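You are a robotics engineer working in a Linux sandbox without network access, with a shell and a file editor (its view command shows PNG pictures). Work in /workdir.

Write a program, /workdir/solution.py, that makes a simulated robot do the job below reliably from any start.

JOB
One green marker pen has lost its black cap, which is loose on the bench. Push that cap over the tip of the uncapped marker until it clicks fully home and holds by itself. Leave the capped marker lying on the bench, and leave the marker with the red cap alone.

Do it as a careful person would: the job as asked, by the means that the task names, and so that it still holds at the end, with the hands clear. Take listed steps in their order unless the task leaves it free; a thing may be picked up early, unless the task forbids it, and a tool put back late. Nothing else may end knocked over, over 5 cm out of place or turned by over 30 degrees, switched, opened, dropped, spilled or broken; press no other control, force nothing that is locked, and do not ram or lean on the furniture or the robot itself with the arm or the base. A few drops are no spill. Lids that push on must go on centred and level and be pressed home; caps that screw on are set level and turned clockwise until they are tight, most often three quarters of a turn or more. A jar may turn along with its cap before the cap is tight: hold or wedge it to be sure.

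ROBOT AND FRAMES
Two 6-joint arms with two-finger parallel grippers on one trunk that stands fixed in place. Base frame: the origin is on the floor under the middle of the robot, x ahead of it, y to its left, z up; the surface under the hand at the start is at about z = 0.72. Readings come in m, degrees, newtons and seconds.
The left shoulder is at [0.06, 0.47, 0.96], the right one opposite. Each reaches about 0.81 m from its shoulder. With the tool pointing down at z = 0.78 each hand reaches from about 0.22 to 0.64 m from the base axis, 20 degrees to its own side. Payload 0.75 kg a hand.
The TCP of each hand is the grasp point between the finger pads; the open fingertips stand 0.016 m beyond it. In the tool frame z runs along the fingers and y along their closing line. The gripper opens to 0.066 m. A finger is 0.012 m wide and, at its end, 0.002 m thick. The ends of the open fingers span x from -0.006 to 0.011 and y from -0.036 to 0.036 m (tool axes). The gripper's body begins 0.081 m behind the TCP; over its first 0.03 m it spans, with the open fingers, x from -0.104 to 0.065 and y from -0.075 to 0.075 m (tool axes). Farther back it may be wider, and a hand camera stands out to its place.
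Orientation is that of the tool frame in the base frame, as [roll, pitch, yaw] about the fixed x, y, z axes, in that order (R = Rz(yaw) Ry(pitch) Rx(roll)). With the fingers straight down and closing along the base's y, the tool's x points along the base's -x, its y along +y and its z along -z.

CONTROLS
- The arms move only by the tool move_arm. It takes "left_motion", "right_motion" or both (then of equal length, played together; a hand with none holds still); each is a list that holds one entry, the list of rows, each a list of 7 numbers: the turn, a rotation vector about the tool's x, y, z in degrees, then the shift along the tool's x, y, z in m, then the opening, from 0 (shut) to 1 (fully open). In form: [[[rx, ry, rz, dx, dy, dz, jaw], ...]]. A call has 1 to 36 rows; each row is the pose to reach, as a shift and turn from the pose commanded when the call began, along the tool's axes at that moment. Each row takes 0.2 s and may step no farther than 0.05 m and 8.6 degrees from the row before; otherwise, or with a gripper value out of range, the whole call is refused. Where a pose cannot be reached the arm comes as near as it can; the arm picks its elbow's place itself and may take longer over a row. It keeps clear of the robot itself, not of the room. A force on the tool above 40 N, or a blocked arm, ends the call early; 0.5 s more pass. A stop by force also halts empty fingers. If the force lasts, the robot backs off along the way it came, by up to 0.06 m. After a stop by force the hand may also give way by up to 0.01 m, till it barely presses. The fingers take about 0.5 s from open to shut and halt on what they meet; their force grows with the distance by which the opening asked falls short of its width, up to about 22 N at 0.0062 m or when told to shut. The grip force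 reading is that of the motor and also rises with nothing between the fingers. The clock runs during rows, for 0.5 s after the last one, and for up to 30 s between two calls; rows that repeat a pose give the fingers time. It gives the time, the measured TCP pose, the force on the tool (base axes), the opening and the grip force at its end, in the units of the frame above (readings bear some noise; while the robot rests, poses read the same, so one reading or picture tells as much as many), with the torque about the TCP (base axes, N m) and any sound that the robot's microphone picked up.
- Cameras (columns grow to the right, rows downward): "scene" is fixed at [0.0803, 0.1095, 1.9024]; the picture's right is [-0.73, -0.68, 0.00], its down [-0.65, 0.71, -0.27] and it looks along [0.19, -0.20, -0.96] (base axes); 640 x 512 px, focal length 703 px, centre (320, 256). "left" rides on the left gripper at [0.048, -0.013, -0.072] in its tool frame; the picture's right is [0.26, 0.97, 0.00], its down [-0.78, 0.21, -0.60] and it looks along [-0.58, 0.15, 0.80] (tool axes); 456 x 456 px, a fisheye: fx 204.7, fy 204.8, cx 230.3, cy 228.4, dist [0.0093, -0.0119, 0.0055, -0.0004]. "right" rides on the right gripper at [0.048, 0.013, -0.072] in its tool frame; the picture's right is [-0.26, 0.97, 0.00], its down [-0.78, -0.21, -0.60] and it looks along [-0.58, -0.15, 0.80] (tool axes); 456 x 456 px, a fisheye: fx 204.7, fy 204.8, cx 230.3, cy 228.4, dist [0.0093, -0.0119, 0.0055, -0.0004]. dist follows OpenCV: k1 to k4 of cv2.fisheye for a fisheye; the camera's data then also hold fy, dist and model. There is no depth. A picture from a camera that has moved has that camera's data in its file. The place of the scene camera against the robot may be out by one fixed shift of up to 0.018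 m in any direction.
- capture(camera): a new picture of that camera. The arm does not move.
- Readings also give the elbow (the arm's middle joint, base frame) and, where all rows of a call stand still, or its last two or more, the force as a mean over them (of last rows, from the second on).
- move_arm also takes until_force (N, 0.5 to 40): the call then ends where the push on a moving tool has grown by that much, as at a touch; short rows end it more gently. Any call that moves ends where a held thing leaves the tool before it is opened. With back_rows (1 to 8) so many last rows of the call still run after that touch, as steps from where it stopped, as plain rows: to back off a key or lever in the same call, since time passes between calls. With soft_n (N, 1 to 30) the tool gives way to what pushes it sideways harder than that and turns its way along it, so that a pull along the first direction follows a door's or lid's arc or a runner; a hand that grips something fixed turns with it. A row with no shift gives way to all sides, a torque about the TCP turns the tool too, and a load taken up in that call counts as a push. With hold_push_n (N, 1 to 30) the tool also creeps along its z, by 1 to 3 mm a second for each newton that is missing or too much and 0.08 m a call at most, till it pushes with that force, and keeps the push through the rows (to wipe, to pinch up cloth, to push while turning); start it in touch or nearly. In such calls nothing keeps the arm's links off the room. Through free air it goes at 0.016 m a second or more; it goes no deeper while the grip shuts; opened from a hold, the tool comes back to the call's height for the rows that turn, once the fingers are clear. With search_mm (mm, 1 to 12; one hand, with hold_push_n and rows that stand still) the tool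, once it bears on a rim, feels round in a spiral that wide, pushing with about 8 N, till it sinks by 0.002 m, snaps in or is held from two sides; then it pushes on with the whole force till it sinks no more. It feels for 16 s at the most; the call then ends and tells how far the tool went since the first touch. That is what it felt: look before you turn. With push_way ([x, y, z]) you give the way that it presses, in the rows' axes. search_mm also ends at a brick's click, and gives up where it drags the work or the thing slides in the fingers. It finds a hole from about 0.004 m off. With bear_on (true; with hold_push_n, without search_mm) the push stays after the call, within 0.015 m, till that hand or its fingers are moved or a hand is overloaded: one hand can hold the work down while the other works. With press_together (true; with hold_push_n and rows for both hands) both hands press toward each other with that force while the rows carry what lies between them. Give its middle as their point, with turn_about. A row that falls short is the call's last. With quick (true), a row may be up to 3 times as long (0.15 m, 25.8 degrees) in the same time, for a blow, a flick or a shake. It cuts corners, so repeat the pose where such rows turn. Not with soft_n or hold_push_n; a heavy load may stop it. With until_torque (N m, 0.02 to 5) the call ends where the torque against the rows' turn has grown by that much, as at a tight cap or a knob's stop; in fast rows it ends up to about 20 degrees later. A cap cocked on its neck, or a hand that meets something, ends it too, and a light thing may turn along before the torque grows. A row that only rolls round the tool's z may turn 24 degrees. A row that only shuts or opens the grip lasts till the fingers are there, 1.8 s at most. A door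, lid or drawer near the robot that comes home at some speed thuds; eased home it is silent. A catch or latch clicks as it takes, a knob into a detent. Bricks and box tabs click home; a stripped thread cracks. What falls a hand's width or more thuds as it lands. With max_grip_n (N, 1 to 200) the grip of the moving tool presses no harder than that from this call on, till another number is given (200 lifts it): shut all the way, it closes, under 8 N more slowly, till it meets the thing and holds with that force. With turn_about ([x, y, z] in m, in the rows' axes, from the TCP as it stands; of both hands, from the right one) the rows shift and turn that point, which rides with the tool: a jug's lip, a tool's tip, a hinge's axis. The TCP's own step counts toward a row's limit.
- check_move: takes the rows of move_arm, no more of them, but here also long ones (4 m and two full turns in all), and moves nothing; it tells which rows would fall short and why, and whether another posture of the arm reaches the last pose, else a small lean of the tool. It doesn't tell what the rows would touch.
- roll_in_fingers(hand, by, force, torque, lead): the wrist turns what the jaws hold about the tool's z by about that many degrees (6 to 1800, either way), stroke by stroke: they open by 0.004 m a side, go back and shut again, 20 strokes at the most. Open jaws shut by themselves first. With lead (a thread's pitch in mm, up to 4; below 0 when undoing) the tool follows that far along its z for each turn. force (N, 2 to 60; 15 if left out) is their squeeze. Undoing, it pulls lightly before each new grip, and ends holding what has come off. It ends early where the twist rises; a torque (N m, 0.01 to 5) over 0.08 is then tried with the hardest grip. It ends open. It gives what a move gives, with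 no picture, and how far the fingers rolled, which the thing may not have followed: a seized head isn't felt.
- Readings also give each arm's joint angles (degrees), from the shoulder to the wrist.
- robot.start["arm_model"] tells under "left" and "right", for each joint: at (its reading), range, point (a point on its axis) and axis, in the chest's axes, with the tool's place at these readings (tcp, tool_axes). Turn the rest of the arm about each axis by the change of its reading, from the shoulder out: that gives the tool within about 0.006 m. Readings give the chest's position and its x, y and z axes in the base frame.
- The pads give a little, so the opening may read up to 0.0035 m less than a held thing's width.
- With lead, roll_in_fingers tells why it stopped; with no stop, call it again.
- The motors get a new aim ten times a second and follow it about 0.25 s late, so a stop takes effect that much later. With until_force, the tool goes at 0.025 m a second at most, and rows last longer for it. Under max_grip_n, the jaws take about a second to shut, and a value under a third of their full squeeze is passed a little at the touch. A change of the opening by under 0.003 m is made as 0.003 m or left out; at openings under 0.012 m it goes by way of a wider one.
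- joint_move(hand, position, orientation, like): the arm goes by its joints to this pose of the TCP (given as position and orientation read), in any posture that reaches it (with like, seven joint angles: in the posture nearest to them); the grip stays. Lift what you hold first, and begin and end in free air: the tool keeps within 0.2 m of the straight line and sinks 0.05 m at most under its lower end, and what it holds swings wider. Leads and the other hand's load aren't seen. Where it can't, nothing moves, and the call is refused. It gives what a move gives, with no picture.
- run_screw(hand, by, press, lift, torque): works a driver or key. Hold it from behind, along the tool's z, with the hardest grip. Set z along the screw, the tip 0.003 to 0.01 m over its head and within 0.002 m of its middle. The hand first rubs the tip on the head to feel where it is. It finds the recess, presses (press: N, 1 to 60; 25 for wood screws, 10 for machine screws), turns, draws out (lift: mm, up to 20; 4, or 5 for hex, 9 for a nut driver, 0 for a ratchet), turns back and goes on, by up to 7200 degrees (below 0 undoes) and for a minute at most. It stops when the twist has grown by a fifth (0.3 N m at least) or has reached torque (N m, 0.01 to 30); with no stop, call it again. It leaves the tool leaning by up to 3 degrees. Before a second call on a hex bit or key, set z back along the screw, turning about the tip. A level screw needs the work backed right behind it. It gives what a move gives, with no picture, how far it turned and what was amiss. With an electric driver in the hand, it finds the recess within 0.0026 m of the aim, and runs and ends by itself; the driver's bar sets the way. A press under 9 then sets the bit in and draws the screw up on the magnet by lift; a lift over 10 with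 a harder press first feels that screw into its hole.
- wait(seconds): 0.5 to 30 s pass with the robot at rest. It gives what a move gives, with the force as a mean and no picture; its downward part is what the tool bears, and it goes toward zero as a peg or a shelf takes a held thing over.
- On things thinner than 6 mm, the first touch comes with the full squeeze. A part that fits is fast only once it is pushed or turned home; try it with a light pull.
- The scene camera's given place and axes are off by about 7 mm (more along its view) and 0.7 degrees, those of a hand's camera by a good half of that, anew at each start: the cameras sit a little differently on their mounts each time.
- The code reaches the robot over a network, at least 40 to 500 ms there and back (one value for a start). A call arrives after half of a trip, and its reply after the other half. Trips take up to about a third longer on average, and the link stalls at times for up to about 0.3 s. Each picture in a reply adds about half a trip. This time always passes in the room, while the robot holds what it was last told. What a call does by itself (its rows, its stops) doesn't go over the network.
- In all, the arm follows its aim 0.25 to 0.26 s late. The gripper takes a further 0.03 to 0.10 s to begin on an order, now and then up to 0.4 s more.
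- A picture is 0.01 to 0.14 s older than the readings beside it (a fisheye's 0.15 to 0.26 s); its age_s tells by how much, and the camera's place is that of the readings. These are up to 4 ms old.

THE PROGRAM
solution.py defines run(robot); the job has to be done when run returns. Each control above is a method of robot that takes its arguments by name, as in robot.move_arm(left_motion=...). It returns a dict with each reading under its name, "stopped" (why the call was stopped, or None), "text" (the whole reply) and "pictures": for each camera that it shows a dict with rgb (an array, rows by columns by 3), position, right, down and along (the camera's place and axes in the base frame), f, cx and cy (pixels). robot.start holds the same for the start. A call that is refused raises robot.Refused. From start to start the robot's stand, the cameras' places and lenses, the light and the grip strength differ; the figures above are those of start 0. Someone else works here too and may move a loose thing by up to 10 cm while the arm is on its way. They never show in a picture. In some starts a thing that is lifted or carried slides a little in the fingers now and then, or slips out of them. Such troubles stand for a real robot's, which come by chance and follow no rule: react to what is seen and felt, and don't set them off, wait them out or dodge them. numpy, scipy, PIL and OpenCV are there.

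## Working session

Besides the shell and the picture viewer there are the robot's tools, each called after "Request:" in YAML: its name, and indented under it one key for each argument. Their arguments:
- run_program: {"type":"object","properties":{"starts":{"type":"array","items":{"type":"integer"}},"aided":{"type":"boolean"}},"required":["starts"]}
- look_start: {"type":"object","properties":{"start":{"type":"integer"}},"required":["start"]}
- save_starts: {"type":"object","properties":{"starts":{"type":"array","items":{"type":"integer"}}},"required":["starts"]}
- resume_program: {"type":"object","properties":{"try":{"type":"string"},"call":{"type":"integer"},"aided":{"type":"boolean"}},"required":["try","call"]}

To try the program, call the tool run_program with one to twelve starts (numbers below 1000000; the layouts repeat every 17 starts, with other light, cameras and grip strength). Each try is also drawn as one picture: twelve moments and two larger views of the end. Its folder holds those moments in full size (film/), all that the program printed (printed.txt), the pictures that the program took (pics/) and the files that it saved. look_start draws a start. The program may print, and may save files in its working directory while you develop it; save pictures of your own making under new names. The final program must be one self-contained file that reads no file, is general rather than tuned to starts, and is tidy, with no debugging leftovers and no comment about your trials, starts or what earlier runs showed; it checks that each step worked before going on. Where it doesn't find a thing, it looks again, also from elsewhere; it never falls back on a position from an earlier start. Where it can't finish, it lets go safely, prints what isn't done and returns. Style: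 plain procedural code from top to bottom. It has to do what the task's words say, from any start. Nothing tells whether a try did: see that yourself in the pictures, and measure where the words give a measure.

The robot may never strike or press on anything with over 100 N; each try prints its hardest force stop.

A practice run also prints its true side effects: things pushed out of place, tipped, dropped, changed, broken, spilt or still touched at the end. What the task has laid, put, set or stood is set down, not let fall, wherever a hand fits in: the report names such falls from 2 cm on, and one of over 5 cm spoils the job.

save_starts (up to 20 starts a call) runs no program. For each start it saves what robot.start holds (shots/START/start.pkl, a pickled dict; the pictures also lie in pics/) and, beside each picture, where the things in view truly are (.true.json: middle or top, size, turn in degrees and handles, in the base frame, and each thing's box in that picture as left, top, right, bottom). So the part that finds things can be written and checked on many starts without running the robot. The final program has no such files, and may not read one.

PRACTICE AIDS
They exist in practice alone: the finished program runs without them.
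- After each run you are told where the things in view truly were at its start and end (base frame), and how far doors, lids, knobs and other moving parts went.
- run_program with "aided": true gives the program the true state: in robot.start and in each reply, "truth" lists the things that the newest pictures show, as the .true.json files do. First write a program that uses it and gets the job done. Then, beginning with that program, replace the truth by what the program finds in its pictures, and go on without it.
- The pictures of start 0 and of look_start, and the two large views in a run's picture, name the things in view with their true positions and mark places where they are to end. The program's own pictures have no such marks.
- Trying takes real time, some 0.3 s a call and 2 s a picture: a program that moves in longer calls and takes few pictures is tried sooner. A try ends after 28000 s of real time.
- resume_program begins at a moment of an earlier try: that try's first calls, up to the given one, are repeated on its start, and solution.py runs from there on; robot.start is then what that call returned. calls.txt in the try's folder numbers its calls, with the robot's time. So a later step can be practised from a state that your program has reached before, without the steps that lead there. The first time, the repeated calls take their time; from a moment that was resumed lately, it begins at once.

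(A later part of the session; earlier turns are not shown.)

```bash
cd /workdir && cat src/c_vision.py
```

```text
# ---------------------------------------------------------------- cameras

def make_camera(picture):
    left, _, right = np.linalg.svd(np.c_[picture['right'], picture['down'], picture['along']])
    return {'axes': left @ right, 'place': np.array(picture['position'], float),
            'focal': np.array([picture['f'], picture.get('fy', picture['f'])]),
            'centre': np.array([picture['cx'], picture['cy']]),
            'fisheye': picture['dist'] if picture.get('model') == 'fisheye' else None,
            'rgb': picture['rgb']}


def seen_from(pose, camera):
    """The same camera, described in the axes of a pose."""
    return dict(camera, axes=pose[:3, :3].T @ camera['axes'], place=apply(inv(pose), camera['place']))


def project(camera, points):
    local = (points - camera['place']) @ camera['axes']
    across, depth = local[..., :2], local[..., 2:]
    if camera['fisheye'] is None:
        return across / np.maximum(depth, 1e-3) * camera['focal'] + camera['centre']
    radius = np.linalg.norm(across, axis=-1, keepdims=True) + 1e-12
    angle = np.arctan2(radius, depth)
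    bent = angle * np.polyval([*camera['fisheye'][::-1], 1], angle ** 2)
    return across / radius * bent * camera['focal'] + camera['centre']


def in_view(camera, pixels):
    half = np.array(camera['rgb'].shape[1::-1]) / 2
    if camera['fisheye'] is None:
        return (np.abs(pixels - half) < half - 4).all(-1)
    return np.linalg.norm(pixels - half, axis=-1) < half[0] - 8


def sample(image, pixels):
    grid = np.asarray(pixels, np.float32).reshape(-1, pixels.shape[-2], 2)
    values = cv2.remap(image, grid, None, cv2.INTER_LINEAR)
    return values.reshape(pixels.shape[:-1] + image.shape[2:])


def tone(camera, part):
    """A grey picture in which the part stands out bright from the wood."""
    red, green, blue = cv2.split(cv2.GaussianBlur(camera['rgb'].astype(np.float32), (0, 0), 0.7))
    if part == 'marker':
        return green + 1.5 * (green - red)
    if part == 'cap':
        return -(red + (red - blue))
    return -(red + green + blue) / 3


def contrast(inner, outer):
    return (inner - outer) / (0.5 * (np.abs(inner) + np.abs(outer)) + 20)


def edge_contrast(image, pixels, normals, gap):
    return contrast(sample(image, pixels - gap * normals), sample(image, pixels + gap * normals))


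def find_edges(image, pixels, normals, span):
    """The falling edge nearest to each pixel along its normal, and a weight for its clearness."""
    steps = np.arange(-span - 1, span + 1.01, 0.25)
    values = sample(image, pixels[:, None] + steps[:, None] * normals[:, None])
    fall, steps, rows = values[:, :-8] - values[:, 8:], steps[4:-4], np.arange(len(pixels))
    peak = np.argmax(fall * np.exp(-0.5 * (steps / span) ** 2), 1).clip(2, len(steps) - 3)
    for _ in range(3):
        climb = np.argmax([fall[rows, peak + k] for k in (-1, 0, 1)], 0) - 1
        peak = (peak + climb).clip(2, len(steps) - 3)
    before, top, after = (fall[rows, peak + k] for k in (-2, 0, 2))
    fine = (0.25 * (before - after) / np.minimum(before - 2 * top + after, -1e-3)).clip(-0.25, 0.25)
    edges = pixels + (steps[peak] + fine)[:, None] * normals
    weights = ((edge_contrast(image, edges, normals, 1.5) - 0.04) / 0.16).clip(0, 1)
    return edges, weights * (top >= np.maximum(before, after))


def robust_step(slopes, errors, weights, scale, prior):
    """A least-squares step that discounts outliers; each unknown has a unit prior, now at prior."""
    step = np.zeros(len(prior))
    weighted = slopes.T * weights
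    for _ in range(6):
        step = -np.linalg.solve(weighted @ slopes + np.eye(len(prior)), weighted @ errors + prior)
        weighted = slopes.T * weights / (1 + ((errors + slopes @ step) / scale) ** 2)
    return step


def lens_offset(cameras, opening):
    """How far a hand camera sits from its given place, judged by the edges of the open fingers."""
    points, tangents = [], []
    for sign in (-1, 1):
        for corner, way, distances, sense in [
                ((0.0073, opening / 2 + 0.0024, 0.016), (0.2, 0.43, -1), range(2, 22, 2), 1),
                ((0.0073, opening / 2, 0.016), (-1, 0, 0), np.arange(1.5, 9), -1),
                ((-0.0023, opening / 2, 0.016), (-0.37, 0.103, -1), range(3, 30, 3), -1)]:
            corner, way = np.multiply([corner, way], [1, sign, 1])
            points += [corner + 1e-3 * distance * way for distance in distances]
            tangents += [way * sense * sign] * len(distances)
    camera, points = cameras[0], np.array(points)
    image = np.min([tone(each, 'finger') for each in cameras], 0)
    along = project(camera, points + 1e-4 * np.array(tangents)) - project(camera, points)
    normals = unit(np.c_[along[:, 1], -along[:, 0]])
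    offsets = 1e-3 * np.mgrid[-11:12, -11:12, -14:15:2].reshape(3, -1).T
    scores = edge_contrast(image, project(camera, points - offsets[:, None]), normals, 2.5)
    offset = offsets[np.argmax(scores.clip(-0.2, 0.5).mean(1))]
    for span in (4, 3, 2, 2):
        pixels = project(camera, points - offset)
        edges, weights = find_edges(image, pixels, normals, span)
        slopes = [((project(camera, points - offset - 1e-5 * axis) - pixels) * normals).sum(1) * 3e3
                  for axis in np.eye(3)]
        errors = ((pixels - edges) * normals).sum(1)
        offset = offset + 0.03 * robust_step(np.transpose(slopes), errors, weights, 0.3 * span, np.zeros(3))
    return offset


# ---------------------------------------------------------------- fitting outlines

def contour(part, eye):
    """Points where lines of sight from the eye graze the part, and the surface normals there."""
    steps = np.diff(PROFILE[part], axis=0)
    slants = np.arctan2(-steps[:, 1], steps[:, 0])
    distance = max(np.hypot(eye[0], eye[1]), 1e-6)
    found = []
    for i, ((z, radius), (length, widening)) in enumerate(zip(PROFILE[part], steps)):
        if length > 0.001:
            count = int(np.ceil(length / 0.0025))
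            for share in (np.arange(count) + 0.5) / count:
                at, wide = z + share * length, radius + share * widening
                cosine = (wide + (at - eye[2]) * np.tan(slants[i])) / distance
                if abs(cosine) < 1:
                    found += [(at, wide, sign * np.arccos(cosine), slants[i]) for sign in (-1, 1)]
        if i and slants[i] > slants[i - 1]:
            for angle in np.linspace(-np.pi, np.pi, int(radius * 3000), endpoint=False):
                slant = np.arctan((distance * np.cos(angle) - radius) / (z - eye[2] + 1e-9))
                if slants[i - 1] < slant < slants[i]:
                    found.append((z, radius, angle, slant))
    z, radius, angle, slant = np.reshape(found, (-1, 4)).T
    angle = angle + np.arctan2(eye[1], eye[0])
    radial = np.c_[np.cos(angle), np.sin(angle)]
    return np.c_[radial * radius[:, None], z], np.c_[radial * np.cos(slant)[:, None], np.sin(slant)]


def in_part(part, points):
    z, radius = PROFILE[part].T
    radius = np.interp(points[..., 2], z + 1e-9 * np.arange(len(z)), radius, left=-1, right=-1)
    return np.hypot(points[..., 0], points[..., 1]) < radius


def in_fingers(opening, points):
    back = 0.016 - points[..., 2]
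    out = np.abs(points[..., 1]) - opening / 2
    return ((back > -0.002) & (back < 0.1) & (np.abs(points[..., 0] - 0.0025) < 0.0068 + 0.37 * back)
            & (out > 0.1 * back - 0.002) & (out < 0.0044 + 0.5 * back))


def outline(camera, part, poses, hands):
    """The visible outline of one of the parts: its points, their pixels and outward normals."""
    pose = poses[part]
    eye = apply(inv(pose), camera['place'])
    points, normals = contour(part, eye)
    sight = points + 0.001 * normals - eye
    depth, sight = np.linalg.norm(sight, axis=1, keepdims=True), unit(sight)
    beyond = np.arange(-0.08, 0.08, 0.0015)
    probes = apply(pose, eye + (depth + beyond)[..., None] * sight[:, None])
    hidden = np.zeros(probes.shape[:2], bool)
    for name, other in poses.items():
        hidden |= in_part(name, apply(inv(other), probes)) & ((beyond < 0.003) | (name == part))
    for tool, opening in hands:
        # The black cap has no edge against a black finger behind it either.
        hidden |= (in_fingers(opening, apply(inv(tool), probes)) & (depth + beyond > 0.02)
                   & ((beyond < 0.003) | (part == 'cap')))
    pixels = project(camera, apply(pose, points))
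    along = project(camera, apply(pose, points + 1e-4 * np.cross(normals, sight))) - pixels
    outward = project(camera, apply(pose, points + 1e-4 * normals)) - pixels
    across = unit(np.c_[along[:, 1], -along[:, 0]])
    across *= np.sign((outward * across).sum(1, keepdims=True))
    shown = ~hidden.any(1) & in_view(camera, pixels)
    return points[shown], pixels[shown], across[shown]


def match_outline(view, image, span, coarse):
    """Pair outline points with edges: shifted all together if coarse, else one by one."""
    points, pixels, normals = outline(*view)
    if len(points) < 4:
        return points[:0], pixels[:0], normals[:0], np.zeros(0)
    if not coarse:
        edges, weights = find_edges(image, pixels, normals, span)
        return points, edges, normals, weights
    moves = np.mgrid[-1:1:41j, -1:1:41j, -1:1:5j].reshape(3, -1).T
    moved = pixels + span * moves[:, None, :2] + 0.1 * moves[:, None, 2:] * (pixels - pixels.mean(0))
    scores = edge_contrast(image, moved, normals, 2).clip(-0.15, 0.3).mean(1)
    best = np.argmax(scores - moves ** 2 @ [0.03, 0.03, 0.01])
    return points, moved[best], normals, np.full(len(points), 0.3)


def fit(views_at, spread, spans):
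    """Find the unknowns x for which the outlines of views_at(x) lie on edges.

    A view is (camera, part, poses of the parts, hands); spread is how well each unknown is known
    beforehand, and spans how many pixels each view may be off. Gives x and, for each view, the
    share of its outline that matched.
    """
    x = np.zeros(len(spread))
    images = [tone(*view[:2]) for view in views_at(x)]
    for span in (None, 5, 3, 2, 2, 2):
        matches = [match_outline(view, image, span or wide, span is None)
                   for view, image, wide in zip(views_at(x), images, spans)]
        errors = misfit(views_at(x), matches)
        slopes = np.transpose([(misfit(views_at(x + 1e-3 * axis), matches) - errors) * 1e3
                               for axis in np.diag(spread)])
        weights = np.concatenate([match[3] for match in matches])
        step = robust_step(slopes, errors, weights, 0.3 * span if span else 10, x / spread)
        x = x + step * spread
    matched = weights * np.exp(-0.5 * ((errors + slopes @ step) / 0.7) ** 2)
    ends = np.cumsum([len(match[0]) for match in matches])[:-1]
    return x, [each.sum() / max(len(each), 20) for each in np.split(matched, ends)]


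def misfit(views, matches):
    return np.concatenate([((project(camera, apply(poses[part], points)) - edges) * normals).sum(1)
                           for (camera, part, poses, _), (points, edges, normals, _) in zip(views, matches)])


def parts_of(thing, pose):
    return {'marker': pose, 'cap': pose @ FLIP} if thing == 'capped' else {thing: pose}


def locate(camera, thing, guess, hands, doubt=0.012, spread=(0.01, 0.01, 0.01, 0.08, 0.08)):
    """Refine the pose of the marker, the cap or the capped marker in one picture, and score it."""
    def views_at(x):
        poses = parts_of(thing, nudged(guess, x[:5]))
        if 'cap' in poses:
            # The cap's clip widens its outline more or less, as the cap happens to be rolled.
            poses['cap'] = poses['cap'] @ np.diag([1.02 + x[5], 1.02 + x[5], 1, 1])
        return [(camera, part, poses, hands) for part in poses]

    span = doubt * camera['focal'][0] / np.linalg.norm(guess[:3, 3] - camera['place'])
    spread = np.r_[spread, 0.03]
    x, shares = fit(views_at, spread, [span, span])
    return nudged(guess, x[:5]), np.mean(shares) - 0.01 * np.sum((x / spread) ** 2)


# ---------------------------------------------------------------- searching the bench

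def streaks(camera, part, lengths, hands):
    """The likeliest places, with directions, of a bar of the part's tone and width on the bench."""
    size, middle = 0.002, np.array([0.38, 0, BENCH + 0.012])
    across, along = size * np.mgrid[-250:250, -250:250][..., None]
    flat = project(camera, middle + along * heading(0) + across * heading(90))
    image = tone(camera, part)
    top = np.where(in_view(camera, flat), sample(image, flat), image.max())
    found = []
    for angle in range(0, 180, 10):
        grid = along * heading(angle) + across * heading(angle + 90)
        turned = sample(top, grid[..., :2] / size + 250)
        patch = cv2.blur(turned, (7, 7))
        for length in lengths:
            cells = round(length / size)
            bar = cv2.blur(turned, (cells, 7))
            around = [np.roll(bar, step, 0) for step in (-11, 11)]
            around += [np.roll(patch, step * (cells // 2 + 10), 1) for step in (-1, 1)]
            score = contrast(bar, np.max(around, 0)) * (np.abs(grid) < [0.2, 0.42, 1]).all(-1)
            peaks = (score > 0.12) & (score == cv2.dilate(score, np.ones((15, 15))))
            found += [(value, middle + point, angle) for value, point in zip(score[peaks], grid[peaks])]
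    best = []
    for _, point, angle in sorted(found, key=lambda each: -each[0]):
        if len(best) < 3 and all(np.linalg.norm(point - other) > 0.04 for other, _ in best):
            sight = np.linspace(point, camera['place'], 400)
            if not any(in_fingers(opening, apply(inv(tool), sight)).any() for tool, opening in hands):
                best.append((point, heading(angle)))
    return best


def guesses(camera, thing, hands):
    """The ways in which the thing could rest on the bench so as to explain this picture."""
    part, length, ahead = {'marker': ('marker', 0.1, 0.037), 'capped': ('marker', 0.1, 0.046),
                           'cap': ('cap', 0.046, 0.024)}[thing]
    poses = [frame(middle + sign * ahead * way - 0.002 * UP, sign * way, UP)
             for middle, way in streaks(camera, part, [length], hands) for sign in (-1, 1)]
    if thing == 'cap':
        for middle, way in streaks(camera, part, [0.018, 0.038, 0.058], hands):
            sight = camera['place'] - middle
            poses.append(frame(middle + sight * 0.012 / sight[2] - 0.024 * UP, -UP, way))
    return poses


def strip(camera, pose, places, offsets):
    """Pixels at these places along a part's axis, each with these offsets across the line of sight."""
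    across = unit(np.cross(pose[:3, 2], pose[:3, 3] - camera['place']))
    return project(camera, apply(pose, np.outer(places, UP))[:, None] + np.outer(offsets, across))


def has_colours(camera, thing, pose):
    """Whether the thing stands out in its own tone from end to end, with nothing red on or by it."""
    for part, places in SPOTS[thing].items():
        pixels = strip(camera, parts_of(thing, pose)[part], places, [-0.004, 0, 0.004, -0.02, 0.02])
        values = sample(tone(camera, part), pixels)
        contrasts = contrast(values[:, :3].max(1, keepdims=True), values[:, 3:])
        if not in_view(camera, pixels).all() or min(*contrasts.mean(0), *contrasts.mean(1)) < 0.15:
            return False
    ends = (-0.06, 0.015) if thing == 'cap' else (-0.12, 0.05)
    pixels = strip(camera, pose, np.arange(*ends, 0.005), np.linspace(-0.018, 0.018, 7))
    red, green, blue = sample(camera['rgb'].astype(np.float32), pixels).T
    return np.sum(contrast(red, green) - contrast(green, blue) > 0.25) < 6


def nib_contrast(camera, pose):
    """How clearly a thin dark nib shows at the front of a marker at this pose."""
    pixels = strip(camera, pose, np.arange(0.018, 0.037, 0.002), [-0.001, 0, 0.001, -0.005, 0.005])
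    values = sample(tone(camera, 'cap'), pixels)
    return np.clip(max(contrast(values[:, :3].max(1), values[:, 3:].max(1))), 0, 0.4)


def survey(cameras, thing, hands):
    """Poses of the thing on the bench, best first, from the scene camera and a hand camera."""
    results = []
    for guess in [pose for camera in cameras for pose in guesses(camera, thing, hands)]:
        total, best = 0, None
        for camera, weight, sight in zip(cameras, (1, 2), (np.inf, 0.38)):
            if np.linalg.norm(guess[:3, 3] - camera['place']) > sight:
                continue
            pose, score = locate(camera, thing, guess, hands, 0.025)
            if score > GOOD_FIT and has_colours(camera, thing, pose):
                total += weight * (score + (nib_contrast(camera, pose) if thing == 'marker' else 0))
                best = pose
            else:
                total += weight * max(score, 0) / 2
        if best is not None:
            results.append((total, best))
    return sorted(results, key=lambda each: -each[0])
```

```bash
cd /workdir && cat src/d_task.py
```

```text
# ---------------------------------------------------------------- looking

def look(rig, name):
    camera = make_camera(rig['robot'].capture(camera=name)['pictures'][name])
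    if name in SIDES:
        camera['place'] += rig[name]['pose'][:3, :3] @ rig[name]['lens']
    return camera


def hands_of(rig):
    return [(rig[side]['pose'], rig[side]['opening']) for side in SIDES]


def lookout(side, x=0.33, y=0.24):
    return frame([x, OUTWARD[side] * y, BENCH + 0.18], -UP, heading(180))


def calibrate(rig, side):
    """Find where the hand's camera really sits, from its open fingers before two backgrounds."""
    arm = rig[side]
    camera = seen_from(arm['pose'], look(rig, side))
    first = dict(camera, rgb=rig['robot'].start['pictures'][side]['rgb'])
    arm['lens'] = arm['lens'] + lens_offset([camera, first], arm['opening'])


def find(rig, side, thing):
    """The pose of a thing on the bench, looked for from here and then from other places."""
    for spot in (None, (0.33, 0.24), (0.33, 0.04), (0.45, 0.18), (0.33, 0.36)):
        if spot:
            reach(rig, side, lookout(side, *spot), tries=1)
        found = survey([look(rig, 'scene'), look(rig, side)], thing, hands_of(rig))
        if found:
            return found[0][1]
    raise Trouble(f'the {thing} is nowhere to be seen')


def check_grip(rig, side, thing):
    """Measure how the thing sits between the fingers, since it may have slid."""
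    arm = rig[side]
    camera = seen_from(arm['pose'], look(rig, side))
    fits = [locate(camera, thing, nudged(arm['grip'], [0, 0, slide, 0, tilt]), [(ORIGIN, arm['opening'])],
                   0.004, (0.005, 0.001, 0.006, 0.015, 0.12))
            for slide in (0, -0.012, 0.012) for tilt in (0, -0.25, 0.25)]
    grip, score = max(fits, key=lambda each: each[1])
    if fits[0][1] > score - 0.03:
        grip, score = fits[0]
    if score > GOOD_FIT:
        arm['grip'] = grip


# ---------------------------------------------------------------- taking and laying down

def grip_of(angle, depth, ahead):
    """A part's pose in the tool: its axis leans by angle toward the camera and crosses the
    fingers at depth, and its origin lies ahead of that point."""
    way = np.array([np.sin(np.radians(angle)), 0, np.cos(np.radians(angle))])
    return frame([0.0025, 0, depth] + ahead * way, way, -UP)


def stands(place):
    return place[2, 2] < -0.7


def points_ahead(grip):
    return grip[2, 2] > 0.17


def can_reach(arm, tool, margin):
    return all(posture(arm, shifted(tool, height * UP), margin) is not None for height in (0, 0.08))


def plan_grip(rig, side, place):
    """A grip that the arm can reach, and the way in the room that the part's x then points."""
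    if stands(place):
        choices = [(grip_of(25, 0.016, 0.022), heading(angle)) for angle in (-90, -135, 180, -45)]
    else:
        best, ahead = (70, 0.032) if side == 'left' else (62, 0.025)
        choices = [(grip_of(angle, 0.009, ahead), UP) for angle in (best, 90, -90, -110)]
    for grip, top in choices:
        if can_reach(rig[side], frame(place[:3, 3], place[:3, 2], top) @ inv(grip), 6):
            return grip, top
    raise Trouble(f'the {PART[side]} lies out of reach')


def hover(rig, side, thing):
    """Go over the thing till a look from there agrees on where and how it rests."""
    place = find(rig, side, thing)
    for _ in range(4):
        grip, top = plan_grip(rig, side, place)
        reach(rig, side, shifted(frame(place[:3, 3], place[:3, 2], top) @ inv(grip), 0.08 * UP), tries=1)
        expected, place = place, find(rig, side, thing)
        if apart(expected, place)[0] < 0.04 and expected[:3, 2] @ place[:3, 2] > 0.9:
            return place, grip, top
    raise Trouble(f'the {PART[side]} is not where it seemed to be')


def take(rig, side, thing):
    """Take the thing off the bench, steering by the hand's camera, and lift it a little."""
    arm = rig[side]
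    place, grip, top = hover(rig, side, thing)
    arm['jaw'] = 1.0 if stands(place) else 0.7
    for height in (0.04, 0.014, 0, 0, 0):
        tool = frame(place[:3, 3], place[:3, 2], top) @ inv(grip)
        reach(rig, side, shifted(tool, height * UP), pace=0.008, within=0.002)
        level = frame(place[:3, 3], -UP if stands(place) else place[:3, 2] * [1, 1, 0], top)
        camera = look(rig, side)
        place, score = locate(camera, thing, level, hands_of(rig))
        if thing == 'cap' and not stands(place):
            # From afar the two ends of a lying cap are easily confused.
            reverse = shifted(FLIP, PROFILE['cap'][0, 0] * UP)
            other = locate(camera, thing, level @ reverse, hands_of(rig))
            if other[1] > score + 0.1:
                (place, score), grip = other, grip @ reverse
        if score < GOOD_FIT:
            raise Trouble(f'the {PART[side]} is no longer under the hand')
        error = np.abs(apply(inv(arm['pose'] @ grip), place[:3, 3]))
        if (error < [0.0025, 0.0018, 0.003]).all():
            break
    if error.max() > 0.006:
        raise Trouble(f'the {PART[side]} is not between the fingers')
    set_jaw(rig, side, 0.0)
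    if not 0.015 < arm['opening'] < 0.028:
        raise Trouble(f'the fingers missed the {PART[side]}')
    arm['grip'] = grip
    check_grip(rig, side, thing)
    arm['taken'] = arm['pose'] @ arm['grip']
    if arm['home'] is None:
        arm['home'] = arm['taken']
    reach(rig, side, shifted(arm['pose'], 0.025 * UP), pace=0.008, tries=1)


def lay(rig, side, thing, place):
    """Set the held thing down at this pose, or as near as the arm gets, let go and rise."""
    arm = rig[side]
    for height, pace in ((0.022, 0.015), (0.008, 0.004), (-0.003, 0.002)):
        for _ in range(12):
            tool = shifted(place, height * UP) @ inv(arm['grip'])
            if can_reach(arm, tool, 3):
                break
            place = shifted(place, 0.012 * unit((arm['points'][0] - place[:3, 3]) * [0.3, 1, 0]))
        reach(rig, side, tool, pace, tries=1)
        if height > 0:
            check_grip(rig, side, thing)
    # The hand stops pressing before it opens, so that the fingertips do not scrape the bench.
    pressed = max(arm['pose'][2, 3] - tool[2, 3], 0)
    reach(rig, side, shifted(arm['pose'], (pressed + 0.001) * UP), pace=0.003, tries=1)
    arm['grip'] = None
    set_jaw(rig, side, 0.65)
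    reach(rig, side, shifted(arm['pose'], 0.07 * UP), pace=0.008, tries=1)


def fetch(rig, side, thing):
    """Get the thing into the fingers with its front end pointing away from the hand."""
    arm = rig[side]
    for _ in range(3):
        if arm['grip'] is None:
            take(rig, side, thing)
        if points_ahead(arm['grip']):
            return
        # From an awkward grip it is laid where the wrist turns freely, and taken anew.
        spot = [0.33, 0.22 * OUTWARD[side], arm['taken'][2, 3]]
        lay(rig, side, thing, frame(spot, heading(90 * OUTWARD[side]), UP))
    raise Trouble(f'the {PART[side]} cannot be gripped the right way round')


# ---------------------------------------------------------------- joining

def meeting(rig):
    """Where the marker is held for capping: low in front of the robot, nib toward the right hand."""
    grip = rig['right']['grip']
    way = heading(-62) + 0.27 * UP if grip is None or grip[2, 2] > 0.7 else heading(-48) + 0.05 * UP
    return nudged(frame([0.335, 0, BENCH + 0.059], way, UP), [0, 0, 0, 0, 0, -0.7])


def facing(marker, gap):
    """The cap's pose in line with the marker, its mouth this far from the shoulder."""
    return nudged(marker, [0, 0, gap, 0, 0, np.pi / 2]) @ FLIP


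def make_room(rig):
    """Part the hands and bring each to its own side, an empty one open and raised."""
    if rig['mated']:
        if rig['right']['grip'] is None or rig['latched']:
            rig['right']['grip'] = None
            set_jaw(rig, 'right', 1.0)
        reach(rig, 'right', shifted(rig['right']['pose'], 0.06 * rig['axis']), pace=0.006, tries=1)
        rig['mated'] = False
    for side in ('right', 'left'):
        arm = rig[side]
        if arm['grip'] is None:
            set_jaw(rig, side, max(arm['jaw'], 0.65))
            if arm['pose'][2, 3] < BENCH + 0.08:
                reach(rig, side, shifted(arm['pose'], 0.06 * UP), pace=0.01, tries=1)
            arm['jaw'] = 1.0
            if apart(arm['pose'], lookout(side))[0] > 0.03:
                reach(rig, side, lookout(side), tries=1)
        elif not rig['latched'] and points_ahead(arm['grip']):
            park(rig, side)


def park(rig, side):
    pose = meeting(rig) if side == 'left' else facing(meeting(rig), 0)
    reach(rig, side, shifted(pose, [0, 0.2 * OUTWARD[side], 0]) @ inv(rig[side]['grip']), tries=1)


def fit_pair(rig, cameras, link, spans):
    """Fit the parts in the hand cameras, from link, a guess at the right tool's pose in the left.

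    spans names the (hand, part) views to use. Gives both grips, the link and each view's share.
    """
    left, right = rig['left'], rig['right']

    def poses_at(x):
        moved = nudged(link @ right['grip'], x[10:]) @ inv(right['grip'])
        return nudged(left['grip'], x[:5]), nudged(right['grip'], x[5:10]), moved

    def views_at(x):
        marker, cap, moved = poses_at(x)
        poses = {'marker': marker, 'cap': moved @ cap}
        hands = [(ORIGIN, left['opening']), (moved, right['opening'])]
        placed = {'left': cameras['left'], 'right': seen_from(inv(moved), cameras['right'])}
        return [(placed[side], part, poses, hands) for side, part in spans]

    spread = np.array([0.002, 0.001, 0.002, 0.015, 0.05] * 2 + [0.008] * 3 + [0.07] * 3)
    x, shares = fit(views_at, spread, spans.values())
    return *poses_at(x), shares


def measure_pair(rig, bias):
    """Measure both grips and the pose bias by which the readings misplace one hand against the other.

    Gives the new bias and the cap's offset from the marker's shoulder.
    """
    cameras = {side: seen_from(rig[side]['pose'], look(rig, side)) for side in SIDES}
    read = inv(rig['left']['pose']) @ rig['right']['pose']
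    spans = {('left', 'marker'): 6, ('right', 'cap'): 6, ('right', 'marker'): 10, ('left', 'cap'): 10}
    fits = [fit_pair(rig, cameras, read @ bias, spans)]
    if min(fits[0][3]) < 0.6:
        pivot, rough = rig['left']['grip'], []
        for tilts in 0.18 * np.mgrid[-1:2, -1:2].reshape(2, -1).T:
            link = nudged(pivot, [0, 0, 0, *tilts]) @ inv(pivot) @ read @ bias
            rough.append(fit_pair(rig, cameras, link, {('right', 'marker'): 60}))
        rough.sort(key=lambda each: -each[3][0])
        fits += [fit_pair(rig, cameras, each[2], spans) for each in rough[:3]]
    marker, cap, link, shares = max(fits, key=lambda each: 2 * each[3][2] + each[3][3])
    if min(shares[0], max(shares[2:])) < 0.45:
        raise Trouble('the marker and the cap cannot be made out together')
    rig['left']['grip'], rig['right']['grip'] = marker, cap
    return inv(read) @ link, inv(facing(marker, 0) @ FLIP) @ link @ cap @ FLIP


def bring_cap(rig, bias, gap, tries):
    left, right = rig['left'], rig['right']
    goal = left['pose'] @ facing(left['grip'], gap) @ inv(right['grip']) @ inv(bias)
    reach(rig, 'right', goal, pace=0.004, within=0.0012, tries=tries)


def cap_depth(rig):
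    """How far the cap's mouth is from the shoulder by the readings, apart from their bias."""
    return (inv(rig['left']['pose'] @ rig['left']['grip']) @ rig['right']['pose'] @ rig['right']['grip'])[2, 3]


def push(rig, force, rows):
    """Press the cap onto the marker with this force, or pull at it if the force is negative."""
    way = -np.sign(force) * rig['axis'] @ rig['right']['pose'][:3, :3]
    rig['right']['lag'] = np.zeros(6)
    play(rig, 'right', [ORIGIN] * rows, hold_push_n=abs(force), push_way=way.tolist())


def line_up(rig):
    """Hold the cap in front of the nib and slide it on, steering by both hand cameras."""
    for side, gap in (('left', None), ('right', 0.06)):
        for _ in range(2):
            pose = meeting(rig) if gap is None else facing(meeting(rig), gap)
            reach(rig, side, pose @ inv(rig[side]['grip']))
            before = rig[side]['grip']
            check_grip(rig, side, PART[side])
            if apart(before, rig[side]['grip'])[1] < 6:
                break
    rig['mated'], rig['axis'] = True, meeting(rig)[:3, 2]
    bias, offset = measure_pair(rig, ORIGIN)
    for gap, allowed in ((0.042, 0.004), (0.034, 0.002), (0.024, 0.002), (0.015, 0.002)):
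        for _ in range(4):
            bring_cap(rig, bias, gap, 2)
            bias, offset = measure_pair(rig, bias)
            if np.hypot(*offset[:2, 3]) < allowed and np.hypot(*offset[:2, 2]) < 0.06:
                break
        else:
            raise Trouble('the cap does not line up with the marker')
        rig['axis'] = (rig['left']['pose'] @ rig['left']['grip'])[:3, 2]
    if offset[2, 3] > 0.021:
        raise Trouble('the cap does not go over the tip')
    for gap in (0.007, 0.0):
        bring_cap(rig, bias, gap, 1)


def press_home(rig):
    """Press till the cap snaps in, then make sure that it holds against a light pull."""
    for force in (14, 20):
        push(rig, force, 10)
        if rig['latched']:
            break
    else:
        raise Trouble('the cap does not click')
    depth = cap_depth(rig)
    push(rig, -6, 4)
    if not rig['latched'] or cap_depth(rig) - depth > 0.003:
        rig['latched'] = False
        raise Trouble('the cap does not hold')


# ---------------------------------------------------------------- the job

def cap_marker(rig):
    fetch(rig, 'right', 'cap')
    park(rig, 'right')
    fetch(rig, 'left', 'marker')
    line_up(rig)
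    press_home(rig)
    make_room(rig)


def put_back(rig):
    """Lay the capped marker where it came from, and see that it lies there with its cap on."""
    arm = rig['left']
    if arm['grip'] is None:
        place = find(rig, 'left', 'capped')
        if apart(place, arm['home'])[0] < 0.04 and place[:3, 2] @ arm['home'][:3, 2] > 0.93:
            return
    fetch(rig, 'left', 'capped')
    lay(rig, 'left', 'capped', arm['home'])
    find(rig, 'left', 'capped')


def let_go(rig):
    """Set down whatever is still held and bring the hands clear."""
    things = {'right': 'cap', 'left': 'capped' if rig['latched'] else 'marker'}
    for _ in range(3):
        try:
            make_room(rig)
            for side, thing in things.items():
                if rig[side]['grip'] is not None:
                    lay(rig, side, thing, rig[side]['taken'])
                    make_room(rig)
            return
        except Trouble as trouble:
            print(f'While letting go: {trouble}.')


def run(robot):
    rig = {'robot': robot, 'calibrated': False, 'mated': False, 'latched': False}
    rig.update({side: make_arm(robot.start, side) for side in SIDES})
    take_readings(rig, robot.start)
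    for attempt in range(1, ATTEMPTS + 1):
        try:
            make_room(rig)
            if not rig['calibrated']:
                for side in SIDES:
                    calibrate(rig, side)
                rig['calibrated'] = True
            if not rig['latched']:
                cap_marker(rig)
            put_back(rig)
            make_room(rig)
            print('The cap is on and the marker lies on the bench.')
            return
        except Trouble as trouble:
            print(f'Trouble: {trouble}.')
        if attempt % 3 == 0:
            let_go(rig)
    print('Not done: ' + ('the capped marker was not seen back in its place.' if rig['latched']
                          else 'the cap is not on the marker.'))
```

```bash
cd /workdir && cat dev/lens.py; echo ------; cat /tmp/l1.py; echo ------; cat dev/v.py; echo ------; cat dev/wrap.py; echo -----; cat dev/build.sh; ls; ls dev; ls tries 2>/dev/null | tail -30
```

```text
__name__='x'; exec(open('/tmp/cal.py').read()); __name__='__main__'
import glob,os
def cases():
    C=[]
    for d in sorted(glob.glob('shots/*')):
        st=pickle.load(open(d+'/start.pkl','rb'))
        for s in SIDES: C.append((d[6:]+s[0],[seen_from(pose_of(st,s),make_camera(st['pictures'][s]))],st[s+'_opening']))
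    seen=set()
    for d in sorted(glob.glob('runs/01[569]*')+glob.glob('runs/02*'),reverse=True):
        run=os.path.basename(d); n=run.split('start')[1]
        if n in seen: continue
        seen.add(n)
        for s in SIDES: C.append(('r'+n+s[0],*cal_inputs(run,s)))
    return C
if not os.path.exists('/tmp/C.pkl'): pickle.dump(cases(),open('/tmp/C.pkl','wb'))
C=pickle.load(open('/tmp/C.pkl','rb'))
------
exec(open('/workdir/dev/lens.py').read())
from multiprocessing import Pool
def lo(cameras, opening, k, top, gap, pen):
    points, tangents = [], []
    for sign in (-1, 1):
        for corner, way, distances, sense in [
                ((0.0073, opening / 2 + 0.0024, 0.016), (0.2, 0.43, -1), range(2, 22, 2), 1),
                ((0.0073, opening / 2, 0.016), (-1, 0, 0), np.arange(1.5, 9), -1),
                ((-0.0023, opening / 2, 0.016), (-0.37, 0.103, -1), range(3, 30, 3), -1)]:
            corner, way = np.multiply([corner, way], [1, sign, 1])
            points += [corner + 1e-3 * distance * way for distance in distances]
            tangents += [way * sense * sign] * len(distances)
    camera, points = cameras[0], np.array(points)
    image = np.min([tone(each, k) for each in cameras], 0)
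    along = project(camera, points + 1e-4 * np.array(tangents)) - project(camera, points)
    normals = unit(np.c_[along[:, 1], -along[:, 0]])
    offsets = 1e-3 * np.mgrid[-11:12, -11:12, -14:15:2].reshape(3, -1).T
    scores = edge_contrast(image, project(camera, points - offsets[:, None]), normals, gap).clip(-0.2, top).mean(1)/top-pen*((offsets*1e3)**2@[1,1,.5])
    offset = offsets[np.argmax(scores)]
    for span in (4, 3, 2, 2):
        pixels = project(camera, points - offset)
        edges, weights = find_edges(image, pixels, normals, span)
        slopes = [((project(camera, points - offset - 1e-5 * axis) - pixels) * normals).sum(1) * 3e3
                  for axis in np.eye(3)]
        errors = ((pixels - edges) * normals).sum(1)
        offset = offset + 0.03 * robust_step(np.transpose(slopes), errors, weights, 0.3 * span, np.zeros(3))
    m=weights*np.exp(-0.5*errors**2)
    return np.r_[offset*1e3, m.reshape(2,-1).mean(1)]
VAR=[('finger',0.5,2.5,0),('cap',0.5,2.5,0),('cap',0.25,2.5,0),('cap',0.25,2.5,0.0005),('finger',0.25,2.5,0.0005)]
def one(c):
    cv2.setNumThreads(1); return [lo(c[1],c[2],*v) for v in VAR]
with Pool() as p: R=np.array(p.map(one,C))
np.save('/tmp/R.npy',R)
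sh=R[...,3:].min(-1); ref=R[np.arange(len(R)),sh.argmax(1),:3]; d=np.linalg.norm(R[...,:3]-ref[:,None],axis=-1)
print(len(C),'ref std',ref.std(0),'mean',ref.mean(0),'max',np.abs(ref).max(0))
for i,v in enumerate(VAR): print(v,'bad',(d[:,i]>2).sum(),'share pct',np.percentile(sh[:,i],[0,2,5,25,50]).round(2),'shares of bad',sh[d[:,i]>2,i].round(2))
print('cap-finger diff',np.median(R[:,3,:3]-R[:,0,:3],0),np.percentile(np.abs(R[:,3,:3]-R[:,0,:3]),90,0))
for i in np.argsort(sh[:,3])[:12]: print(C[i][0],R[i,0].round(2),R[i,3].round(2))
------
import pickle,json,time,sys
exec(open('/workdir/src/a_head.py').read()); exec(open('/workdir/src/c_vision.py').read())
np.set_printoptions(suppress=True,linewidth=200,precision=3)
def pose_of(r,h):
    T=np.eye(4); T[:3,:3]=Rotation.from_euler('xyz',r[h+'_orientation'],degrees=True).as_matrix(); T[:3,3]=r[h+'_position']; return T
def save(n,im): cv2.imwrite('/workdir/view/'+n,np.ascontiguousarray(im[...,::-1]))
exec(open('/workdir/src/b_arms.py').read()); exec(open('/workdir/src/d_task.py').read())
import re,ast
def load(run):
    """calls: list index = call number -> (name, kw, reply, readings)"""
    L=pickle.load(open(f'/workdir/runs/{run}/log.pkl','rb')); out=[]; last=None; lens=None
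    for name,kw,r in L:
        if name=='note':
            if kw=='set_up': lens=np.array(ast.literal_eval(r))*1e-3
            if kw=='calibrate': lens=[*(lens or []),np.array(ast.literal_eval(r))*1e-3]
            continue
        if 'left_position' in r: last=r
        out.append((name,kw,r,last))
    return out,lens
class Fake:
    def __init__(s,calls,n): s.calls=calls; s.n=n
    def capture(s,camera):
        for k in list(range(s.n,min(s.n+3,len(s.calls))))+list(range(s.n,0,-1)):
            if camera in s.calls[k][2].get('pictures',{}): return s.calls[k][2]
def rig_at(run,n,gl=None,gr=None):
    calls,lens=load(run); rig={'robot':Fake(calls,n),'mated':False}; rig.update({s:make_arm(calls[0][2],s) for s in SIDES}); take_readings(rig,calls[n][3])
    for s,l,g in zip(SIDES,lens,(gl,gr)):
        rig[s]['lens']=l
        if g is not None:
            a=np.radians(g[0]); rig[s]['grip']=frame(np.array(g[1:])*1e-3,[np.sin(a),0,np.cos(a)],-UP)
    return rig
def draw(views,sc=2,crop=None):
    ims={}
    for v in views:
        k=id(v[0]['rgb']); im=ims.setdefault(k,cv2.resize(v[0]['rgb'],None,fx=sc,fy=sc,interpolation=cv2.INTER_CUBIC))
        for p in outline(*v)[1]: cv2.circle(im,tuple(map(int,(p+0.5)*sc)),1,(255,0,0) if v[1]=='marker' else (0,160,255),-1)
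    return [im if crop is None else im[crop[1]*sc:crop[3]*sc,crop[0]*sc:crop[2]*sc] for im in ims.values()]
_fit=fit; LAST={}
def fit(*a,**k):
    out=_fit(*a,**k); LAST.update(x=out[0],sh=out[1],before=a[0](0*out[0]),after=a[0](out[0])); return out
------

# ---- dev wrapper
import pickle as _pk, time as _tm
_LOG=[]; _T=[0]
_TR=[]
def _p(*a): _TR.append(' '.join(['%5.1f'%_T[0],*map(str,a)]))
_print=print
def print(*a): _p('>>>',*a); _print(*a)
def _truth(r):
    t=r.get('truth')
    if not t: return ''
    t=t['things'] if isinstance(t,dict) else t
    return ' '.join('%s%s t%d'%(o['name'][0],o['centre'],o['tilt']) for o in t if o['name'].startswith('black') or (o['name']=='marker cap' and o['centre'][0]<0.56))
class _Proxy:
    def __init__(s,robot): s.r=robot; s.start=robot.start; s.Refused=robot.Refused; _LOG.append(('start',{},robot.start)); s.n=0; s.last=None
    def __getattr__(s,name):
        def call(**kw):
            r=getattr(s.r,name)(**kw); s.n+=1; _LOG.append((name,kw,r)); _T[0]=r.get('time_s',_T[0])
            extra=[l[:200] for l in r['text'].split('\n') if not l.startswith(('left','right','chest','time','stops so far'))] if name!='capture' else []
            if extra: _p('#%d'%s.n,extra)
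            if name=='capture' and _truth(r) and _truth(r)!=s.last: s.last=_truth(r); _p('#%d'%s.n,'   truth',_truth(r))
            return r
        return call
def _trace(name,show):
    f=globals()[name]
    def g(*a,**k):
        out=f(*a,**k); _LOG.append(('note',name,show(out,*a))); _p('#%d'%_R[0].n,name,_LOG[-1][2]); return out
    globals()[name]=g
def _f(v,k=1): return np.round(np.asarray(v)*k,3 if k==1 else 1).tolist()
def _g(g): return 'ang %.0f at %s'%(np.degrees(np.arctan2(g[0,2],g[2,2])),_f(g[:3,3],1e3)) if g is not None else None
_R=[None]; _LAST={}
_loc=locate
def locate(*a,**k):
    out=_loc(*a,**k); _LAST.setdefault('loc',[]).append(out[1]); return out
_fit=fit
def fit(*a,**k):
    out=_fit(*a,**k); _LAST['sh']=out[1]; _LAST['views']=a[0](out[0]); return out
_trace('survey',lambda o,c,t,h:'%s %s'%(t,[(round(float(s),2),_f(p[:3,3]),np.round(p[:3,2],1).tolist()) for s,p in o[:1]+[x for x in o if apart(x[1],o[0][1])[0]>0.015][:1]]))
_trace('check_grip',lambda o,rig,s,t:'%s %s %.2f'%(t,_g(rig[s]['grip']),max(_LAST['loc'][-9:])))
_trace('take',lambda o,rig,s,t:'%s %s %s'%(s,_f(rig[s]['taken'][:3,3]),_f(rig[s]['taken'][:3,2])))
_fp=fit_pair
def fit_pair(*a):
    o=_fp(*a); _LAST.setdefault('fp',[]).append(o); return o
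def _sh(rig):
    f=_LAST.pop('fp'); return [x[3] for x in f if x[0] is rig['left']['grip']][0]+[len(f)]
_trace('measure_pair',lambda o,rig,b:'off %s %s sh %s | %s | %s'%(_f(o[1][:3,3],1e3),_f(o[1][:2,2],57.3),np.round(_sh(rig),2).tolist(),_g(rig['left']['grip']),_g(rig['right']['grip'])))
_trace('push',lambda o,rig,f,n:'%d depth %.1f'%(f,1e3*cap_depth(rig)))
_trace('calibrate',lambda o,rig,s:str(_f(rig[s]['lens'],1e3)))
_trace('lay',lambda o,rig,s,t,p:t)
_run=run
def run(robot):
    _R[0]=_Proxy(robot)
    try: _run(_R[0])
    finally: _pk.dump(_LOG,open('log.pkl','wb')); open('trace.txt','w').write('\n'.join(_TR)+'\n')
-----
#!/bin/sh
# build.sh [extra dev files]
cd /workdir; cat src/a_head.py src/b_arms.py src/c_vision.py src/d_task.py "$@" > solution.py; python -m py_compile solution.py
__pycache__
dev
pics
runs
shots
solution.py
src
start0
view
base.py
build.sh
cam.py
capshape.py
ctl.py
e1.py
e2.py
e3.py
e4.py
e4a.py
e5.py
e5a.py
e6.py
e7.py
e8.py
fingerfit.py
firsts.py
fit.py
inject.py
kin.py
lens.py
lib.py
lying.py
mkinject.py
mont.py
off.pkl
profile.py
src_v1
src_v2
surveys.py
t.py
v.py
wrap.py
```

```bash
cd /workdir && cat dev/mkinject.py; echo -----; cat /tmp/rd.py; echo -----; cat /tmp/shove.py; echo ----; cat /tmp/t11.py; echo ----; cat /tmp/cal.py
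```

```text
"""mkinject.py start:scenario ... -> dev/inject.py (practice only: mimics slips and moved things)"""
import sys,pickle
plan={}
for a in sys.argv[1:]:
    n,sc=a.split(':'); st=pickle.load(open(f'/workdir/shots/{n}/start.pkl','rb')); plan[round(st['left_position'][0],3),round(st['right_position'][1],3)]=sc
open('/workdir/dev/inject.py','w').write('''
# ---- dev fault injection
import inspect as _in
_PLAN=%r
_SC={'cappark':('park','right',1,0.6,'right'),'caplift':('park','right',1,0.1,'right'),'capline':('line_up','right',1,0.5,'right'),
 'capnear':('bring_cap','right',2,0.9,'right'),'capon':('bring_cap','right',-1,0.5,'right'),
 'mcarry':('line_up','left',1,0.5,'left'),'mlift':('line_up','left',1,0.15,'left'),'mend':('line_up','left',1,0.95,'left'),'mnear':('bring_cap','right',2,0.9,'left'),
 'mon':('bring_cap','right',-1,0.5,'left'),
 'ccarry':('lay','left',1,0.5,'left'),'cstart':('lay','left',1,0.1,'left')}
def _scen(rig):
    st=rig['robot'].start; key=min(_PLAN,key=lambda q:abs(q[0]-st['left_position'][0])+abs(q[1]-st['right_position'][1]))
    return _PLAN[key].split(',')
_CNT=[0]; _reach=reach
def reach(rig,side,goal,*a,**k):
    name=_scen(rig)[0]
    if name in _SC:
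        fn,sd,nth,share,hand=_SC[name]
        fr=_in.stack()[1]
        if fr.function==fn and side==sd and _CNT[0]<99:
            _CNT[0]+=1
            if _CNT[0]==nth or (nth<0 and fr.frame.f_locals.get('gap')==0.007):
                _CNT[0]=100
                path=waypoints(rig,side,posture(rig[side],goal),40)
                _reach(rig,side,forward(rig[side],path[int(share*39)])[0],tries=1)
                rows=[[0]*6+[0.5]]*4+[[0]*7]*4
                take_readings(rig,rig['robot'].move_arm(**{hand+'_motion':[rows]}))
                print('INJECTED',name,rig[hand]['opening'])
    return _reach(rig,side,goal,*a,**k)
_FL=[0]; _DONE=set(); _hover=hover; _find=find; _cap_marker=cap_marker; _plan_grip=plan_grip
def find(rig,side,thing):
    name,*v=_scen(rig); out=_find(rig,side,thing)
    if len(v)==1 and v[0]=='flip' and thing=='cap' and not stands(out) and _FL[0]<2:
        _FL[0]+=1; print('INJECTED flip'); return out@shifted(FLIP,-0.0475*UP)
    if name=='far' and side not in _DONE:
        _DONE.add(side); print('INJECTED far',thing); return shifted(out,[float(v[0]),float(v[1])*OUTWARD[side],0])
    return out
def hover(rig,side,thing):
    name,*v=_scen(rig); out=_hover(rig,side,thing)
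    if name=='late' and side not in _DONE:
        _DONE.add(side); print('INJECTED late',thing); return shifted(out[0],[float(v[0]),float(v[1])*OUTWARD[side],0]),out[1],out[2]
    return out
def cap_marker(rig):
    global plan_grip
    name,*v=_scen(rig)
    if name in ('mput','cput') and not _DONE:
        _DONE.add(1); x,y,h,ang=map(float,(v+[0])[:4])
        if name=='mput':
            plan_grip=lambda *a:(grip_of(ang,0.009,0.032),UP)
            try: take(rig,'left','marker')
            finally: plan_grip=_plan_grip
            lay(rig,'left','marker',frame(np.array([x,y,rig['left']['taken'][2,3]])+0.03*heading(h),heading(h),UP)); rig['left']['home']=None
        else:
            take(rig,'right','cap'); t=rig['right']['taken']
            lay(rig,'right','cap',frame([x,y,t[2,3]],-UP,heading(h))); rig['right']['home']=None
        make_room(rig); print('INJECTED',name,v)
    _cap_marker(rig)
'''%plan)
-----
exec(open('/workdir/dev/v.py').read())
run,a,b=sys.argv[1],int(sys.argv[2]),int(sys.argv[3]); sides=sys.argv[4].split(',')
calls,_=load(run)
for n in range(a,b+1):
    name,kw,r,last=calls[n]
    if name=='capture': continue
    for s in sides:
        print(n,s[0],r['time_s'],r[s+'_position'],r[s+'_orientation'],'F',r[s+'_force'],'T',r[s+'_ft_torque'],'op',r[s+'_opening'],'J',r[s+'_joint angles'],[ (k,len(v[0])) for k,v in kw.items() if 'motion' in k], r.get('heard'))
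-----
exec(open('/workdir/dev/v.py').read())
import glob,os
rows=[]
for d in sorted(glob.glob('runs/01[569]*')+glob.glob('runs/02*')):
    run=os.path.basename(d)
    try: calls,_=load(run)
    except Exception: continue
    prev=calls[0][2]
    for n,(name,kw,r,last) in enumerate(calls):
        if name=='move_arm':
            for s in SIDES:
                if s+'_motion' in kw and abs(r[s+'_opening']-prev[s+'_opening'])>0.008 and r[s+'_position'][2]<0.75 and not np.any(np.array(kw[s+'_motion'][0])[:,:6]):
                    dp=np.subtract(r[s+'_position'],prev[s+'_position'])*1e3
                    rows.append(('open' if r[s+'_opening']>prev[s+'_opening'] else 'shut',run,n,s,dp.round(1),prev[s+'_force'][2],r[s+'_force']))
        if 'left_position' in r: prev=r
for k in ('open','shut'):
    a=[r for r in rows if r[0]==k]; print(k,len(a),'median shove',np.median([np.linalg.norm(r[4]) for r in a]).round(1),'Fz before pct',np.percentile([r[5] for r in a],[0,25,50,75,100]))
    for r in sorted(a,key=lambda r:-np.linalg.norm(r[4]))[:8]: print('  ',*r[1:])
----
exec(open('/workdir/dev/v.py').read())
run='021_start15'; side='left'; thing='capped'
place=frame([0.309,0.063,0.734],[-1,-0.1,0.1],UP); calls,_=load(run); ims=[]
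for n in range(78,85):
    if calls[n][0]!='capture' or calls[n][1]['camera']!=side: continue
    rig=rig_at(run,n); cam=look(rig,side)
    level=frame(place[:3,3],place[:3,2]*[1,1,0],UP)
    place,score=locate(cam,thing,level,hands_of(rig)); v=LAST['after']
    print(n,rig[side]['pose'][:3,3],rig[side]['pose'][:3,2],rig[side]['pose'][:3,0],place[:3,3],place[:3,2],'score %.2f'%score,LAST['sh'],LAST['x'])
    ims.append(draw(v,2,(80,0,380,330))[0])
save('t9.png',np.hstack(ims[:3]))
----
exec(open('/workdir/dev/v.py').read())
def cal_inputs(run,side):
    calls,lens=load(run); n=[i for i,c in enumerate(calls) if c[0]=='capture' and c[1]['camera']==side][0]
    rig=rig_at(run,n); rig[side]['lens']=np.zeros(3)
    cam=seen_from(rig[side]['pose'],look(rig,side)); first=dict(cam,rgb=calls[0][2]['pictures'][side]['rgb'])
    return [cam,first],rig[side]['opening']
def finger_pts(opening):
    P=[]
    for sign in (-1,1):
        for corner, way, distances, sense in [((0.0073, opening / 2 + 0.0024, 0.016), (0.2, 0.43, -1), range(2, 22, 2), 1),((0.0073, opening / 2, 0.016), (-1, 0, 0), np.arange(1.5, 9), -1),((-0.0023, opening / 2, 0.016), (-0.37, 0.103, -1), range(3, 30, 3), -1)]:
            corner, way = np.multiply([corner, way], [1, sign, 1]); P+=[corner+1e-3*d*way for d in distances]
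    return np.array(P)
if __name__=='__main__':
    rows=[]
    for run in sys.argv[1:]:
        cams,op=cal_inputs(run,'left'); off=lens_offset(cams,op); print(run,off*1e3)
        ims=[]
        for rgb in [c['rgb'] for c in cams]:
            im=cv2.resize(rgb,None,fx=2,fy=2,interpolation=cv2.INTER_CUBIC)
            for q in project(cams[0],finger_pts(op)-off): cv2.circle(im,tuple(map(int,(q+.5)*2)),2,(255,0,0),-1)
            ims.append(im[300:640,160:780])
        rows.append(np.hstack(ims))
    save('t9.png',np.vstack(rows))
```

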